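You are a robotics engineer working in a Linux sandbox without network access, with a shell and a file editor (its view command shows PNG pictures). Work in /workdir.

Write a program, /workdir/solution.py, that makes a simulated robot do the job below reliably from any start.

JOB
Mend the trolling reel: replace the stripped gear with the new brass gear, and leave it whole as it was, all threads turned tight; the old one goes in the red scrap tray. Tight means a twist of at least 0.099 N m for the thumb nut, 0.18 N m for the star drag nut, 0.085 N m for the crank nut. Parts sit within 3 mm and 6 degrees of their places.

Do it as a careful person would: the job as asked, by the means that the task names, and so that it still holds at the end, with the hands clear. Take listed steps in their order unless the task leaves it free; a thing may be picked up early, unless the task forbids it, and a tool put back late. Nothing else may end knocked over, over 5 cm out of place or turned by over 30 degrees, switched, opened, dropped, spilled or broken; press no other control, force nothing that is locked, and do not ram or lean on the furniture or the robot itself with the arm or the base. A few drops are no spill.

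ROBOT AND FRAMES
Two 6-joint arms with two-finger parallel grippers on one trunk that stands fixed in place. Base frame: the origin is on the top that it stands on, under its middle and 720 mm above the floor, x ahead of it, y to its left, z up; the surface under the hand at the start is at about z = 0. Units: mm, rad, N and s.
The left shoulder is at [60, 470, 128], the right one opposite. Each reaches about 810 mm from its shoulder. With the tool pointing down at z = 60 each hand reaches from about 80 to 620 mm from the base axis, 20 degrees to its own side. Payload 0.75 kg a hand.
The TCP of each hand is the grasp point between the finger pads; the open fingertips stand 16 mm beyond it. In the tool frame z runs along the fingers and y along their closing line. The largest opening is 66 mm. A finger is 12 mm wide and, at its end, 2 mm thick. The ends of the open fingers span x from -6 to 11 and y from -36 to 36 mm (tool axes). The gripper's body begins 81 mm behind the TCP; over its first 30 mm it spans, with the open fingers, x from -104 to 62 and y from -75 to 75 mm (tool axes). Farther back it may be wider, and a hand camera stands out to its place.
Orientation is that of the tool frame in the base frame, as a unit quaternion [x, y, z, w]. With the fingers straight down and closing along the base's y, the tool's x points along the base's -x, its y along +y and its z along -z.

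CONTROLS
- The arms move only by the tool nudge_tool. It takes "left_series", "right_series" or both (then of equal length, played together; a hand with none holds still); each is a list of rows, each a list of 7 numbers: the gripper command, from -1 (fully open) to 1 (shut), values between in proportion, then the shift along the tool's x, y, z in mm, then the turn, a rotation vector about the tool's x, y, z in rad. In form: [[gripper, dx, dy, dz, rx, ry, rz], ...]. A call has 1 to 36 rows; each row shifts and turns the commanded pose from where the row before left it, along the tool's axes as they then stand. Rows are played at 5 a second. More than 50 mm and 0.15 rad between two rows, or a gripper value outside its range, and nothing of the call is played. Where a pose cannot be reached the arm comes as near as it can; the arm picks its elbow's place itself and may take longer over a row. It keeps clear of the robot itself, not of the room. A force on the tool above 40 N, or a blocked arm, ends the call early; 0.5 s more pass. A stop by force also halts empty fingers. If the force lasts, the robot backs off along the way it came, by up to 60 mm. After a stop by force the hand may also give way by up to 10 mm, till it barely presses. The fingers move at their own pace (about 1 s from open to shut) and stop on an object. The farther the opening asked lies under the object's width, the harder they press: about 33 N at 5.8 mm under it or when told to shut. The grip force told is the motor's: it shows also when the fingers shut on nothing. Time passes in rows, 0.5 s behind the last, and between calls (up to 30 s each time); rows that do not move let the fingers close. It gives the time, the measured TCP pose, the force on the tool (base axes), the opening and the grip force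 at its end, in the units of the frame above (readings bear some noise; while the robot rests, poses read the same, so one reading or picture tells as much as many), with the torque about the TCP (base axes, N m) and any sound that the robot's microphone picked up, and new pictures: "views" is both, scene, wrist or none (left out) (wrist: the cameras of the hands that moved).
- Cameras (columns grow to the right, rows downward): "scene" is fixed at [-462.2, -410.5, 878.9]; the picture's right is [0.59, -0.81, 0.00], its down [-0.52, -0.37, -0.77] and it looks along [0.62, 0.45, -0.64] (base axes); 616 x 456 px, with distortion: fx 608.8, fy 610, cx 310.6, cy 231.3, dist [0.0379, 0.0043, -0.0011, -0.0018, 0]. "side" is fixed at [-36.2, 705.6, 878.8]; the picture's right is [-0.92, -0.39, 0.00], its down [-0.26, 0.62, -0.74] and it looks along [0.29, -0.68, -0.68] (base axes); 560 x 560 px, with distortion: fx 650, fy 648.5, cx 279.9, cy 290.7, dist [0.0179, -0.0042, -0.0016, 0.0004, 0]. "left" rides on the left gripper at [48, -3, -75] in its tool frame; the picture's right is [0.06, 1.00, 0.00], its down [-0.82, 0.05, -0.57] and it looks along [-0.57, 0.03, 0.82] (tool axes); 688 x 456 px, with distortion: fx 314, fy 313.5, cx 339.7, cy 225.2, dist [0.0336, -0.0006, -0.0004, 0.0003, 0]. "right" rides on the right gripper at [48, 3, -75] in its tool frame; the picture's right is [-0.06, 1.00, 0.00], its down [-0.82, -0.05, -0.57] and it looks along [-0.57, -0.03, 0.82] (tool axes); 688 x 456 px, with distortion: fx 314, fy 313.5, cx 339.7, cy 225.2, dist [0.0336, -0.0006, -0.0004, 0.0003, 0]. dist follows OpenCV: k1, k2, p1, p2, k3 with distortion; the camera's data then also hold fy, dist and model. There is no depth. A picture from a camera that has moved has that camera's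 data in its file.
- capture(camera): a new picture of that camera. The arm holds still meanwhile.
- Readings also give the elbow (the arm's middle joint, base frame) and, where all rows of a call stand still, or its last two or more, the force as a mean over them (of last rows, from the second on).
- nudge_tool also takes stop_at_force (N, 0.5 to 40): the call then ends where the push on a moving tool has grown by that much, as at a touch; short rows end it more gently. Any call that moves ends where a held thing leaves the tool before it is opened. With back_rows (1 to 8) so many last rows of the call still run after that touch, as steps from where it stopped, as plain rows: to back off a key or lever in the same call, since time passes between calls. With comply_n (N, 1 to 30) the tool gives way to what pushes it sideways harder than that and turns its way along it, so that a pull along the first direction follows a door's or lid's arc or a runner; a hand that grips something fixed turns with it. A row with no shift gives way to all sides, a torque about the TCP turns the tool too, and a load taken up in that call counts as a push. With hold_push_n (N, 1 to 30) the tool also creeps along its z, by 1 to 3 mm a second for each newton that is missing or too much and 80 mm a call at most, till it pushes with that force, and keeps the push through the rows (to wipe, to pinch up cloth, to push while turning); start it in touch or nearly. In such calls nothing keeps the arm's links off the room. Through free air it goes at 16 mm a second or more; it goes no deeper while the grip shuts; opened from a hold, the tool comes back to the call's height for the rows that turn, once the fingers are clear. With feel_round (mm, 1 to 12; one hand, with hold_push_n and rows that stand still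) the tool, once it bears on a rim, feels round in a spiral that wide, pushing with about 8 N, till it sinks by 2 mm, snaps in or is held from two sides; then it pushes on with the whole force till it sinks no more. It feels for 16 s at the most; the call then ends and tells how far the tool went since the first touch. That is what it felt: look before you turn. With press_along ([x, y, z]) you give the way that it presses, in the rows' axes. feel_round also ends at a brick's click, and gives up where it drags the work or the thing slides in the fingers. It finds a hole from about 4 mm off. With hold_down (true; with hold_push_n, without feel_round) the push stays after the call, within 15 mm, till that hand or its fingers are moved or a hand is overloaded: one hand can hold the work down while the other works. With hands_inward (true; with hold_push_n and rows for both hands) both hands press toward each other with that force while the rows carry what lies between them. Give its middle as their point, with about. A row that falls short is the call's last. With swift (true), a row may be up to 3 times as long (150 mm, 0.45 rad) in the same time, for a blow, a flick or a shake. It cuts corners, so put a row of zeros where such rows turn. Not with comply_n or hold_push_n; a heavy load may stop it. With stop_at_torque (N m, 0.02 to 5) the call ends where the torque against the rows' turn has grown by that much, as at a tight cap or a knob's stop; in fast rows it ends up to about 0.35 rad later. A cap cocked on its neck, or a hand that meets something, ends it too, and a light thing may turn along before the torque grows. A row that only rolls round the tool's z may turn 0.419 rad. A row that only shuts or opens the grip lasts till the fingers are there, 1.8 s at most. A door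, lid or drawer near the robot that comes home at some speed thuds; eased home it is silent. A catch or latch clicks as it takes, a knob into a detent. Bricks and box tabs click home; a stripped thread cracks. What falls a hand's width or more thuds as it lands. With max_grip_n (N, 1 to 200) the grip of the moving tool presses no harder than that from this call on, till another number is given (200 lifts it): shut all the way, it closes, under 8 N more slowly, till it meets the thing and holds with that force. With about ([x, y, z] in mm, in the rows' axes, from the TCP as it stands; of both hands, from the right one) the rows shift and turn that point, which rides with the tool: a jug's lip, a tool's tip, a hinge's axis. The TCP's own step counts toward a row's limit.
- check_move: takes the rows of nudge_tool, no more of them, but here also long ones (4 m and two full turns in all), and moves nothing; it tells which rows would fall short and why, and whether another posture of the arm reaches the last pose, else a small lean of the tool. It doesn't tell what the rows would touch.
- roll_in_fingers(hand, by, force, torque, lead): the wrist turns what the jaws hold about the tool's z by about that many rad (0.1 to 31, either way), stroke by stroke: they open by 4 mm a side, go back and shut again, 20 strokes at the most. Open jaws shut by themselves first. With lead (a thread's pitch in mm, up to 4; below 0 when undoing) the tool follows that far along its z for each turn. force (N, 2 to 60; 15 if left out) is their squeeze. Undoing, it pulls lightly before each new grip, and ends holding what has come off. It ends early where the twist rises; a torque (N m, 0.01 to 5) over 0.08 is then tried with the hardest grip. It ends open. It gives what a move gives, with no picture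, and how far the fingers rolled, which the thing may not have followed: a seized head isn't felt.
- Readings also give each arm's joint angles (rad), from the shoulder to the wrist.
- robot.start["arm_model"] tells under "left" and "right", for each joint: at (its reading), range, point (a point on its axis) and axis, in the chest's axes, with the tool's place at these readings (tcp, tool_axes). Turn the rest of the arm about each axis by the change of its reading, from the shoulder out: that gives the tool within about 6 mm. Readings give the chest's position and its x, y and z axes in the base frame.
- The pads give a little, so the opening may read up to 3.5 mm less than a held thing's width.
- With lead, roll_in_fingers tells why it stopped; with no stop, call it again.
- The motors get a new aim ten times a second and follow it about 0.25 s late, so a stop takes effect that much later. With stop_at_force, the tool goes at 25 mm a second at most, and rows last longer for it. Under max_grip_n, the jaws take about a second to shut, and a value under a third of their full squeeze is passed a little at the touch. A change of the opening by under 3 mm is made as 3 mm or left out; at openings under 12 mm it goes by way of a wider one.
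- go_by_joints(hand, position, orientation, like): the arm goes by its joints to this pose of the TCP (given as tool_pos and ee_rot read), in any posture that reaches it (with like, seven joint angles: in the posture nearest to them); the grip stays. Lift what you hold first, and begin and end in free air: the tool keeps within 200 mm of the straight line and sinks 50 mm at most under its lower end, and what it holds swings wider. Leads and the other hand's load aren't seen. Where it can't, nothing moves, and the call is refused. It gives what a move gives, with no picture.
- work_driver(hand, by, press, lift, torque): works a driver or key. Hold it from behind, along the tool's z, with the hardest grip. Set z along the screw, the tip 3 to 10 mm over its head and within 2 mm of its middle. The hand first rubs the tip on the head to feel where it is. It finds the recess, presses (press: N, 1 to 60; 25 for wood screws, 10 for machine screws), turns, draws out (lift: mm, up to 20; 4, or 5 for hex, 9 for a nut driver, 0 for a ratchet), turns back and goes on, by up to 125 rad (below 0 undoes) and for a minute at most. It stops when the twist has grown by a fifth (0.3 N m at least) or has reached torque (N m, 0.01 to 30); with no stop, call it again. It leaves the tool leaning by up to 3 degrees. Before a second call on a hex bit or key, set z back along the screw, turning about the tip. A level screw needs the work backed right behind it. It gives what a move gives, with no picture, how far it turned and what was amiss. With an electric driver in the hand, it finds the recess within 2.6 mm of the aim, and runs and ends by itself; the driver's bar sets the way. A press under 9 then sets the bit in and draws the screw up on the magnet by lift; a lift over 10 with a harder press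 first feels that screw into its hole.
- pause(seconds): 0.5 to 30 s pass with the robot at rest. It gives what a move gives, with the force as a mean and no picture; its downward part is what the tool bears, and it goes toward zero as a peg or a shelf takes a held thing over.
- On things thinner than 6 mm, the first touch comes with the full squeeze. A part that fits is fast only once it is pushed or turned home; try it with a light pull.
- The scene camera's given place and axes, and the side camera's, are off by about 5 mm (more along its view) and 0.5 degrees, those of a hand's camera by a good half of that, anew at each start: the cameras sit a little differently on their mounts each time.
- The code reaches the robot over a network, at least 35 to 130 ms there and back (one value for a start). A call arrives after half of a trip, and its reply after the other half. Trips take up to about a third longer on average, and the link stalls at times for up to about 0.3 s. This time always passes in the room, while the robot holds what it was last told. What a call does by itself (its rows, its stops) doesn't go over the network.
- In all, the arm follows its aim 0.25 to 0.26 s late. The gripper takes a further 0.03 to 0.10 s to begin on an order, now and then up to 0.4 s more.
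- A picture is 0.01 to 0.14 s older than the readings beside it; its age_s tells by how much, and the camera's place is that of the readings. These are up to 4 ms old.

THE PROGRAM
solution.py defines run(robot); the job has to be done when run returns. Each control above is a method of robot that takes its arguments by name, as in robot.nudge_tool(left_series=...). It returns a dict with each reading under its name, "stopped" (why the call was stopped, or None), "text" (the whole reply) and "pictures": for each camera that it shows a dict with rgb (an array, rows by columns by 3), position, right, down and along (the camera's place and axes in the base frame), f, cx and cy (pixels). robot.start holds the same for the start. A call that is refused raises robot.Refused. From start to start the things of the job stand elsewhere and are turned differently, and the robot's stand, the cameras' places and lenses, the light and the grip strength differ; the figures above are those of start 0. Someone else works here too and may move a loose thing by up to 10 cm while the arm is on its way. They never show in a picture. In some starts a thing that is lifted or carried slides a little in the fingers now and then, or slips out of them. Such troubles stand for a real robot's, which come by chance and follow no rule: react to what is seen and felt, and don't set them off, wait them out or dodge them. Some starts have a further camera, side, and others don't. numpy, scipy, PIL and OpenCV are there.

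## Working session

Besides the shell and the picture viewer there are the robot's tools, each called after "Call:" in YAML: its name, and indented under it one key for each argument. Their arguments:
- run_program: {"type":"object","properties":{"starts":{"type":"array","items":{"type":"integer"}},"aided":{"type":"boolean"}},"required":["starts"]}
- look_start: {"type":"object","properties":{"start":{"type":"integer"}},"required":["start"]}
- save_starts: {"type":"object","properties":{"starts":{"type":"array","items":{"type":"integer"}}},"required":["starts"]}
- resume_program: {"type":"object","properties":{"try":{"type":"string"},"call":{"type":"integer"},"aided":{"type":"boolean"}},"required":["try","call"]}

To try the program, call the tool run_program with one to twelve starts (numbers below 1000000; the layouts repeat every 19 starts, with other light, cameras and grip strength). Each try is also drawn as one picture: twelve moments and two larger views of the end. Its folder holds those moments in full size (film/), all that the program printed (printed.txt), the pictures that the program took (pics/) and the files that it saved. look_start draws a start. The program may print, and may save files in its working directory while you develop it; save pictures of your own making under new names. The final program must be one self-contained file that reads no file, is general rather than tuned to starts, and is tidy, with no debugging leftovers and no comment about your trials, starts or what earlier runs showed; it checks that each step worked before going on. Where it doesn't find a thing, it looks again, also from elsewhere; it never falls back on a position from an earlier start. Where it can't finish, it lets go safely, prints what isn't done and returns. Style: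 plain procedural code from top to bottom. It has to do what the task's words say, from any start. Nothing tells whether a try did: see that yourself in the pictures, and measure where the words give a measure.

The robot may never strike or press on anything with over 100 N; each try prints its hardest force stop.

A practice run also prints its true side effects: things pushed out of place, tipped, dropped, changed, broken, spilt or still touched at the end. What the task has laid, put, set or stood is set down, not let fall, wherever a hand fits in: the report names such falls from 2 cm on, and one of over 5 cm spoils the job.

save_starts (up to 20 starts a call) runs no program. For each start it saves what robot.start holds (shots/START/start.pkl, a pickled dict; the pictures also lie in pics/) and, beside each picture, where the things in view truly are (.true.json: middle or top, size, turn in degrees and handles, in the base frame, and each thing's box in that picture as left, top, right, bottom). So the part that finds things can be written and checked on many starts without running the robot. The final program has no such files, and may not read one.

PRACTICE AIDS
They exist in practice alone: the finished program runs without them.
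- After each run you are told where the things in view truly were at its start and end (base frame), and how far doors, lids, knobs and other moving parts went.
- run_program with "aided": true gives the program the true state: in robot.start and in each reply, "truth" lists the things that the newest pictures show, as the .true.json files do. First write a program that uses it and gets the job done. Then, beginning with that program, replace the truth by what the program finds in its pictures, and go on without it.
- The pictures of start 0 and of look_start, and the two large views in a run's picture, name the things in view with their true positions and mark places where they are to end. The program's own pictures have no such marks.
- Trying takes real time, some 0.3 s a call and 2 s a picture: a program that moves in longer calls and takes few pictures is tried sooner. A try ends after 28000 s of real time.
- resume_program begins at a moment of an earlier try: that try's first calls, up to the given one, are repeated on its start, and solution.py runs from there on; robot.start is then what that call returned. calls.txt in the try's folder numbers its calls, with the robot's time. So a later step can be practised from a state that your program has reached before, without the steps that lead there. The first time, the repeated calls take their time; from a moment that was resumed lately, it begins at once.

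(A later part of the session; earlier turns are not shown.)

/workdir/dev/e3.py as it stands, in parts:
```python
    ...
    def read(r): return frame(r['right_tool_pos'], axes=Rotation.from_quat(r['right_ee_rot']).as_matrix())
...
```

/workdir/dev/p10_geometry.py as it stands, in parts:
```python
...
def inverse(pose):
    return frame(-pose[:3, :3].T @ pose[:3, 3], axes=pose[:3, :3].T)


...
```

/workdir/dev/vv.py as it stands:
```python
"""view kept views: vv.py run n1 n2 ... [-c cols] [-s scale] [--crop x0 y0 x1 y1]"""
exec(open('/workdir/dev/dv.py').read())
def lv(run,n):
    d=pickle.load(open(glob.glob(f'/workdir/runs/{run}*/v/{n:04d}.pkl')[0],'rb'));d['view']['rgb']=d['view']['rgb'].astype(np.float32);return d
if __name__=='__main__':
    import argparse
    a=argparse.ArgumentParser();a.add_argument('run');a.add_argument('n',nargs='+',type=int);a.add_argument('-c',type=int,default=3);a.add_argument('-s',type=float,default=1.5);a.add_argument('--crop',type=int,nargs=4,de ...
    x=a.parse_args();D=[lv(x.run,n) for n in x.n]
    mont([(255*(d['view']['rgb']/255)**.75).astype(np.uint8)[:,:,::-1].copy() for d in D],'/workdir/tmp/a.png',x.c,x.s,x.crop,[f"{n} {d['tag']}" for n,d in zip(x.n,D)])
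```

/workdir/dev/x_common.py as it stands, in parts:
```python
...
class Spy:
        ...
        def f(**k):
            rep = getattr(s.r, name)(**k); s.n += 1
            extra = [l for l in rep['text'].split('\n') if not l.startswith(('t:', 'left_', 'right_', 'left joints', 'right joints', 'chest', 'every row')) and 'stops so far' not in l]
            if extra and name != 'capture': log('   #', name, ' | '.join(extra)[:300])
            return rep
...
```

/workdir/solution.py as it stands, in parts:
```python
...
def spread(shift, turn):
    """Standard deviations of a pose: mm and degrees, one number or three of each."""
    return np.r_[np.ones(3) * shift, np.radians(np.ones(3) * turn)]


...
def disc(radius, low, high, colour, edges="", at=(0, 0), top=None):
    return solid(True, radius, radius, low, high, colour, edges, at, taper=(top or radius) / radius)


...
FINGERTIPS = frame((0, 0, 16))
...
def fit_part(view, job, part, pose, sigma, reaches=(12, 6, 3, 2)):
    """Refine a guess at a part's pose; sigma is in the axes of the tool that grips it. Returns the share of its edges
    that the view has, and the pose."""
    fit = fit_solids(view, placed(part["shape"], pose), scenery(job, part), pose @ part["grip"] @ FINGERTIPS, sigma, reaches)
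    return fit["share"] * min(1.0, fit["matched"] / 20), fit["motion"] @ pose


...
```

View /workdir/tmp/a.png

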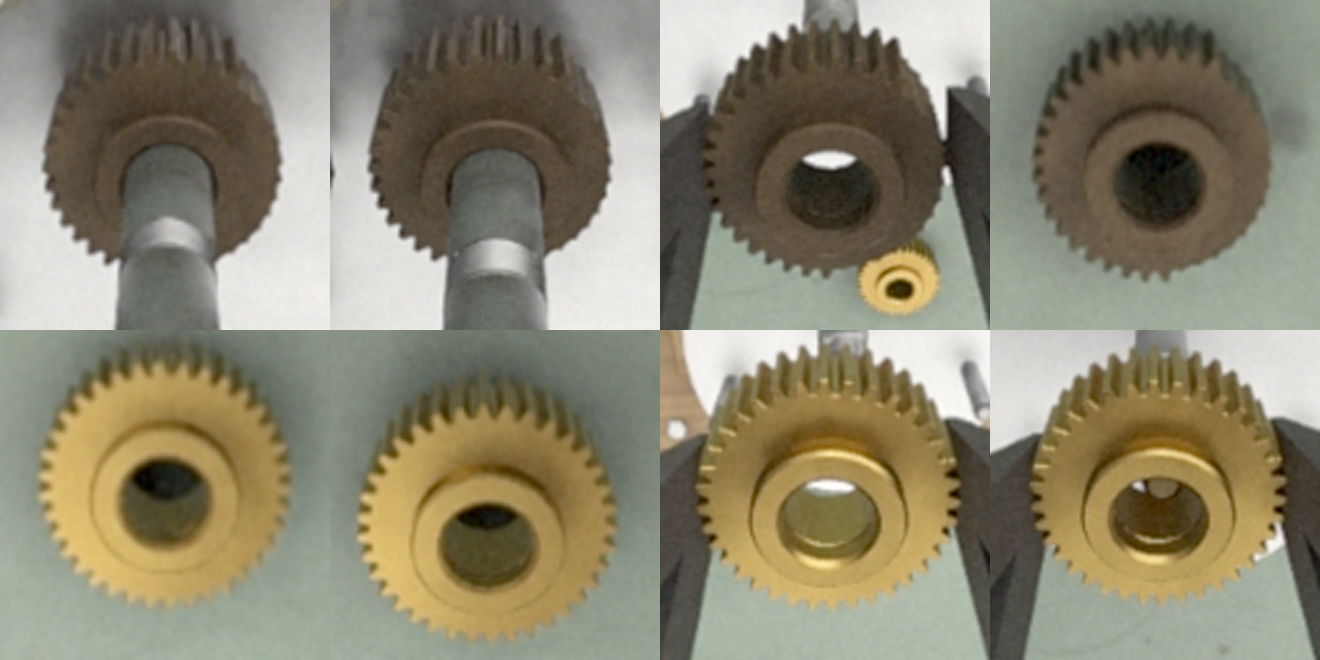

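```bash
cd /workdir && stat -c '%w %y %n' runs/026_start0/{solution.py,log.txt,film.png} runs/026_start0/v/* runs/021_start0/{solution.py,ck_15.pkl,ck_419.pkl} | sed 's/\.[0-9]* +0000//g'; python3 - <<'EOF'
exec(open('/workdir/dev/vv.py').read().rsplit("if __name__",1)[0])
views=[(run,n,k,lv(run,n)) for run,n,k in (('021',397,6),('021',401,6),('021',407,6),('021',419,6),('022',425,7),('022',428,7),('022',439,7),('022',445,7),('022',442,7))]
for rim,hub,bore in ((14.2,8.5,5.6),(13.3,8.5,5.6),(13.5,8.5,5.8),(0,8.5,5.6),(0,8.5,5.9),(13.5,8.2,5.6)):
    out=[]
    for run,n,k,d in views:
        job=d['job'];part=job['parts'][k];c='brown' if k==6 else 'gold'
        part['shape']=[disc(rim or 14.2,0,12,c,'t' if rim else ''),disc(hub,12,16,c,'t'),disc(bore,16,16.05,'hole','t')]
        p=part['pose'].copy();tips=(d['tool']@FINGERTIPS)[:3,3]
        true_z={397:84,401:84,419:0,425:0,428:0,407:tips[2]-4.2,439:tips[2]-3.3,445:tips[2]-3.3,442:tips[2]-3.3}[n]
        eye=d['view']['pose'][:3,3];top=p[:3,3]+(0,0,14);p[:3,3]+= (top-eye)*(true_z-p[2,3])/(top-eye)[2]
        sh,q=fit_part(d['view'],job,part,p,spread((5,5,5),(.2,.2,.01)))
        out.append('%5.1f/%.2f'%(q[2,3]-true_z,sh))
    print(rim,hub,bore,*out)
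EOF
```

```text
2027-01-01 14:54:34 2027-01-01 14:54:34 runs/026_start0/solution.py
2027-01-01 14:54:36 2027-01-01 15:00:24 runs/026_start0/log.txt
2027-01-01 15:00:49 1970-01-01 00:00:00 runs/026_start0/film.png
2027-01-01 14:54:43 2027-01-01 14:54:43 runs/026_start0/v/0211.pkl
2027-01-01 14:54:46 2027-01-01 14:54:46 runs/026_start0/v/0213.pkl
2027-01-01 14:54:58 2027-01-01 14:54:58 runs/026_start0/v/0223.pkl
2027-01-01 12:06:08 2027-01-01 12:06:08 runs/021_start0/solution.py
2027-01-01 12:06:35 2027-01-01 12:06:35 runs/021_start0/ck_15.pkl
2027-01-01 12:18:22 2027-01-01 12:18:22 runs/021_start0/ck_419.pkl
14.2 8.5 5.6   1.0/0.63   0.8/0.58  -0.9/0.59  -2.9/0.61  -1.1/0.82   4.8/0.66   4.4/0.80   3.8/0.71   4.3/0.79
13.3 8.5 5.6   4.3/0.63   2.9/0.60   4.0/0.59   3.7/0.72   7.3/0.81   9.0/0.80   5.4/0.79   6.7/0.77   6.4/0.76
13.5 8.5 5.8   2.7/0.63   1.5/0.63   1.5/0.61   2.4/0.66   5.9/0.73   7.9/0.74   4.5/0.81   3.7/0.78   3.9/0.75
0 8.5 5.6  -2.1/0.62   2.0/0.72   0.9/0.71   2.1/0.85  -1.2/0.98   3.1/0.86   4.9/0.91   4.3/0.86   4.6/0.88
0 8.5 5.9   1.1/0.73   1.8/0.73  -0.2/0.66   1.2/0.56  -2.8/0.98   2.4/0.84   3.5/0.94   3.0/0.91   3.0/0.93
13.5 8.2 5.6   5.8/0.58   4.1/0.53   2.8/0.62   2.7/0.61   5.4/0.81   6.9/0.72   6.4/0.80   6.3/0.82   6.2/0.81
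```

```bash
cd /workdir && cat > dev/t_gear.py <<'EOF'
exec(open('/workdir/dev/vv.py').read().rsplit("if __name__",1)[0])
views=[(run,n,k,lv(run,n)) for run,n,k in (('021',397,6),('021',401,6),('021',407,6),('021',419,6),('022',425,7),('022',428,7),('022',439,7),('022',445,7),('022',442,7))]
def G(c,rim,rim_e,hub,bore,root=None):
    return [disc(rim,0,12,c,rim_e),disc(hub,12,16,c,'t'),disc(bore,16,16.05,'hole','t')]
for a in eval(sys.argv[1]):
    out=[]
    for run,n,k,d in views:
        job=d['job'];part=job['parts'][k];c='brown' if k==6 else 'gold'
        part['shape']=G(c,*a)
        p=part['pose'].copy();tips=(d['tool']@FINGERTIPS)[:3,3]
        true_z={397:84,401:84,419:0,425:0,428:0,407:tips[2]-4.2,439:tips[2]-3.3,445:tips[2]-3.3,442:tips[2]-3.3}[n]
        eye=d['view']['pose'][:3,3];top=p[:3,3]+(0,0,14);p[:3,3]+= (top-eye)*(true_z-p[2,3])/(top-eye)[2]
        sh,q=fit_part(d['view'],job,part,p,spread((5,5,5),(.2,.2,.01)))
        sh2,q2=fit_part(d['view'],job,part,p,spread((3,3,.1),(.2,.2,.01)))
        out.append('%4.1f/%.2f(%4.1f)'%(q[2,3]-true_z,sh,(inverse(d['tool']@FINGERTIPS)@q2)[0,3] if n>400 and n not in(419,425,428) else (q2-p)[0,3]))
    print(*a,*out)
EOF
python3 dev/t_gear.py "[(14.2,'t',8.5,5.6),(14.6,'t',8.9,5.8),(14.6,'t',9.0,6.0),(14.2,'',8.9,5.9),(14.2,'',9,6),(14.2,'t',8.9,5.9),(14.9,'t',8.9,5.9),(14.5,'tb',8.9,5.9)]"
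```

```text
14.2 t 8.5 5.6  1.0/0.63(-0.3)  0.8/0.58( 2.0) -0.9/0.59( 1.9) -2.9/0.61(-0.5) -1.1/0.82( 0.1)  4.8/0.66( 1.6)  4.4/0.80( 2.3)  3.8/0.71( 1.9)  4.3/0.79( 2.0)
14.6 t 8.9 5.8 -2.1/0.59(-0.6) -1.9/0.51( 1.8) -3.5/0.64( 1.9) -6.2/0.67( 0.2) -3.0/0.83( 0.2)  1.4/0.70( 1.5)  1.7/0.79( 1.9)  0.9/0.73( 1.4)  1.6/0.76( 1.6)
14.6 t 9.0 6.0 -2.6/0.54(-0.6) -2.8/0.49( 1.7) -4.3/0.58( 1.5) -6.4/0.71( 0.2) -3.5/0.81( 0.1)  0.8/0.77( 1.5)  0.5/0.80( 1.9)  0.3/0.76( 1.4)  0.8/0.79( 1.6)
14.2  8.9 5.9 -1.7/0.75( 0.5) -2.0/0.73( 1.2) -2.6/0.64( 1.4) -2.7/0.80(-0.3) -1.7/0.97( 0.4)  4.4/0.90( 1.5)  1.3/0.96( 1.7)  0.7/0.94( 1.3)  0.9/0.91( 1.5)
14.2  9 6  0.5/0.81(-0.3) -2.8/0.75( 1.1) -3.3/0.67( 1.5) -4.1/0.80(-0.1) -2.8/0.91( 0.2)  3.3/0.91( 1.7)  0.3/0.96( 1.8) -0.4/0.94( 1.4) -0.0/0.92( 1.5)
14.2 t 8.9 5.9 -0.8/0.64(-0.2) -0.6/0.49( 1.8) -2.4/0.62( 1.7) -3.2/0.70( 0.1) -0.4/0.83( 0.2)  3.2/0.77( 1.6)  2.2/0.78( 1.8)  2.2/0.78( 1.3)  2.3/0.72( 1.6)
14.9 t 8.9 5.9 -3.8/0.64(-0.4) -2.7/0.57( 2.1) -5.1/0.60( 1.7) -8.6/0.63(-0.1) -7.8/0.85( 0.4) -1.7/0.74( 1.1)  0.8/0.82( 1.7)  0.0/0.75( 1.3)  0.5/0.77( 1.5)
14.5 tb 8.9 5.9 -2.0/0.54(-0.1) -1.5/0.47( 1.7) -3.4/0.58( 1.3) -5.5/0.64( 0.3) -2.4/0.74( 0.4)  0.8/0.67( 1.6)  1.5/0.72( 2.0)  1.6/0.66( 1.5)  1.9/0.71( 1.7)
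```

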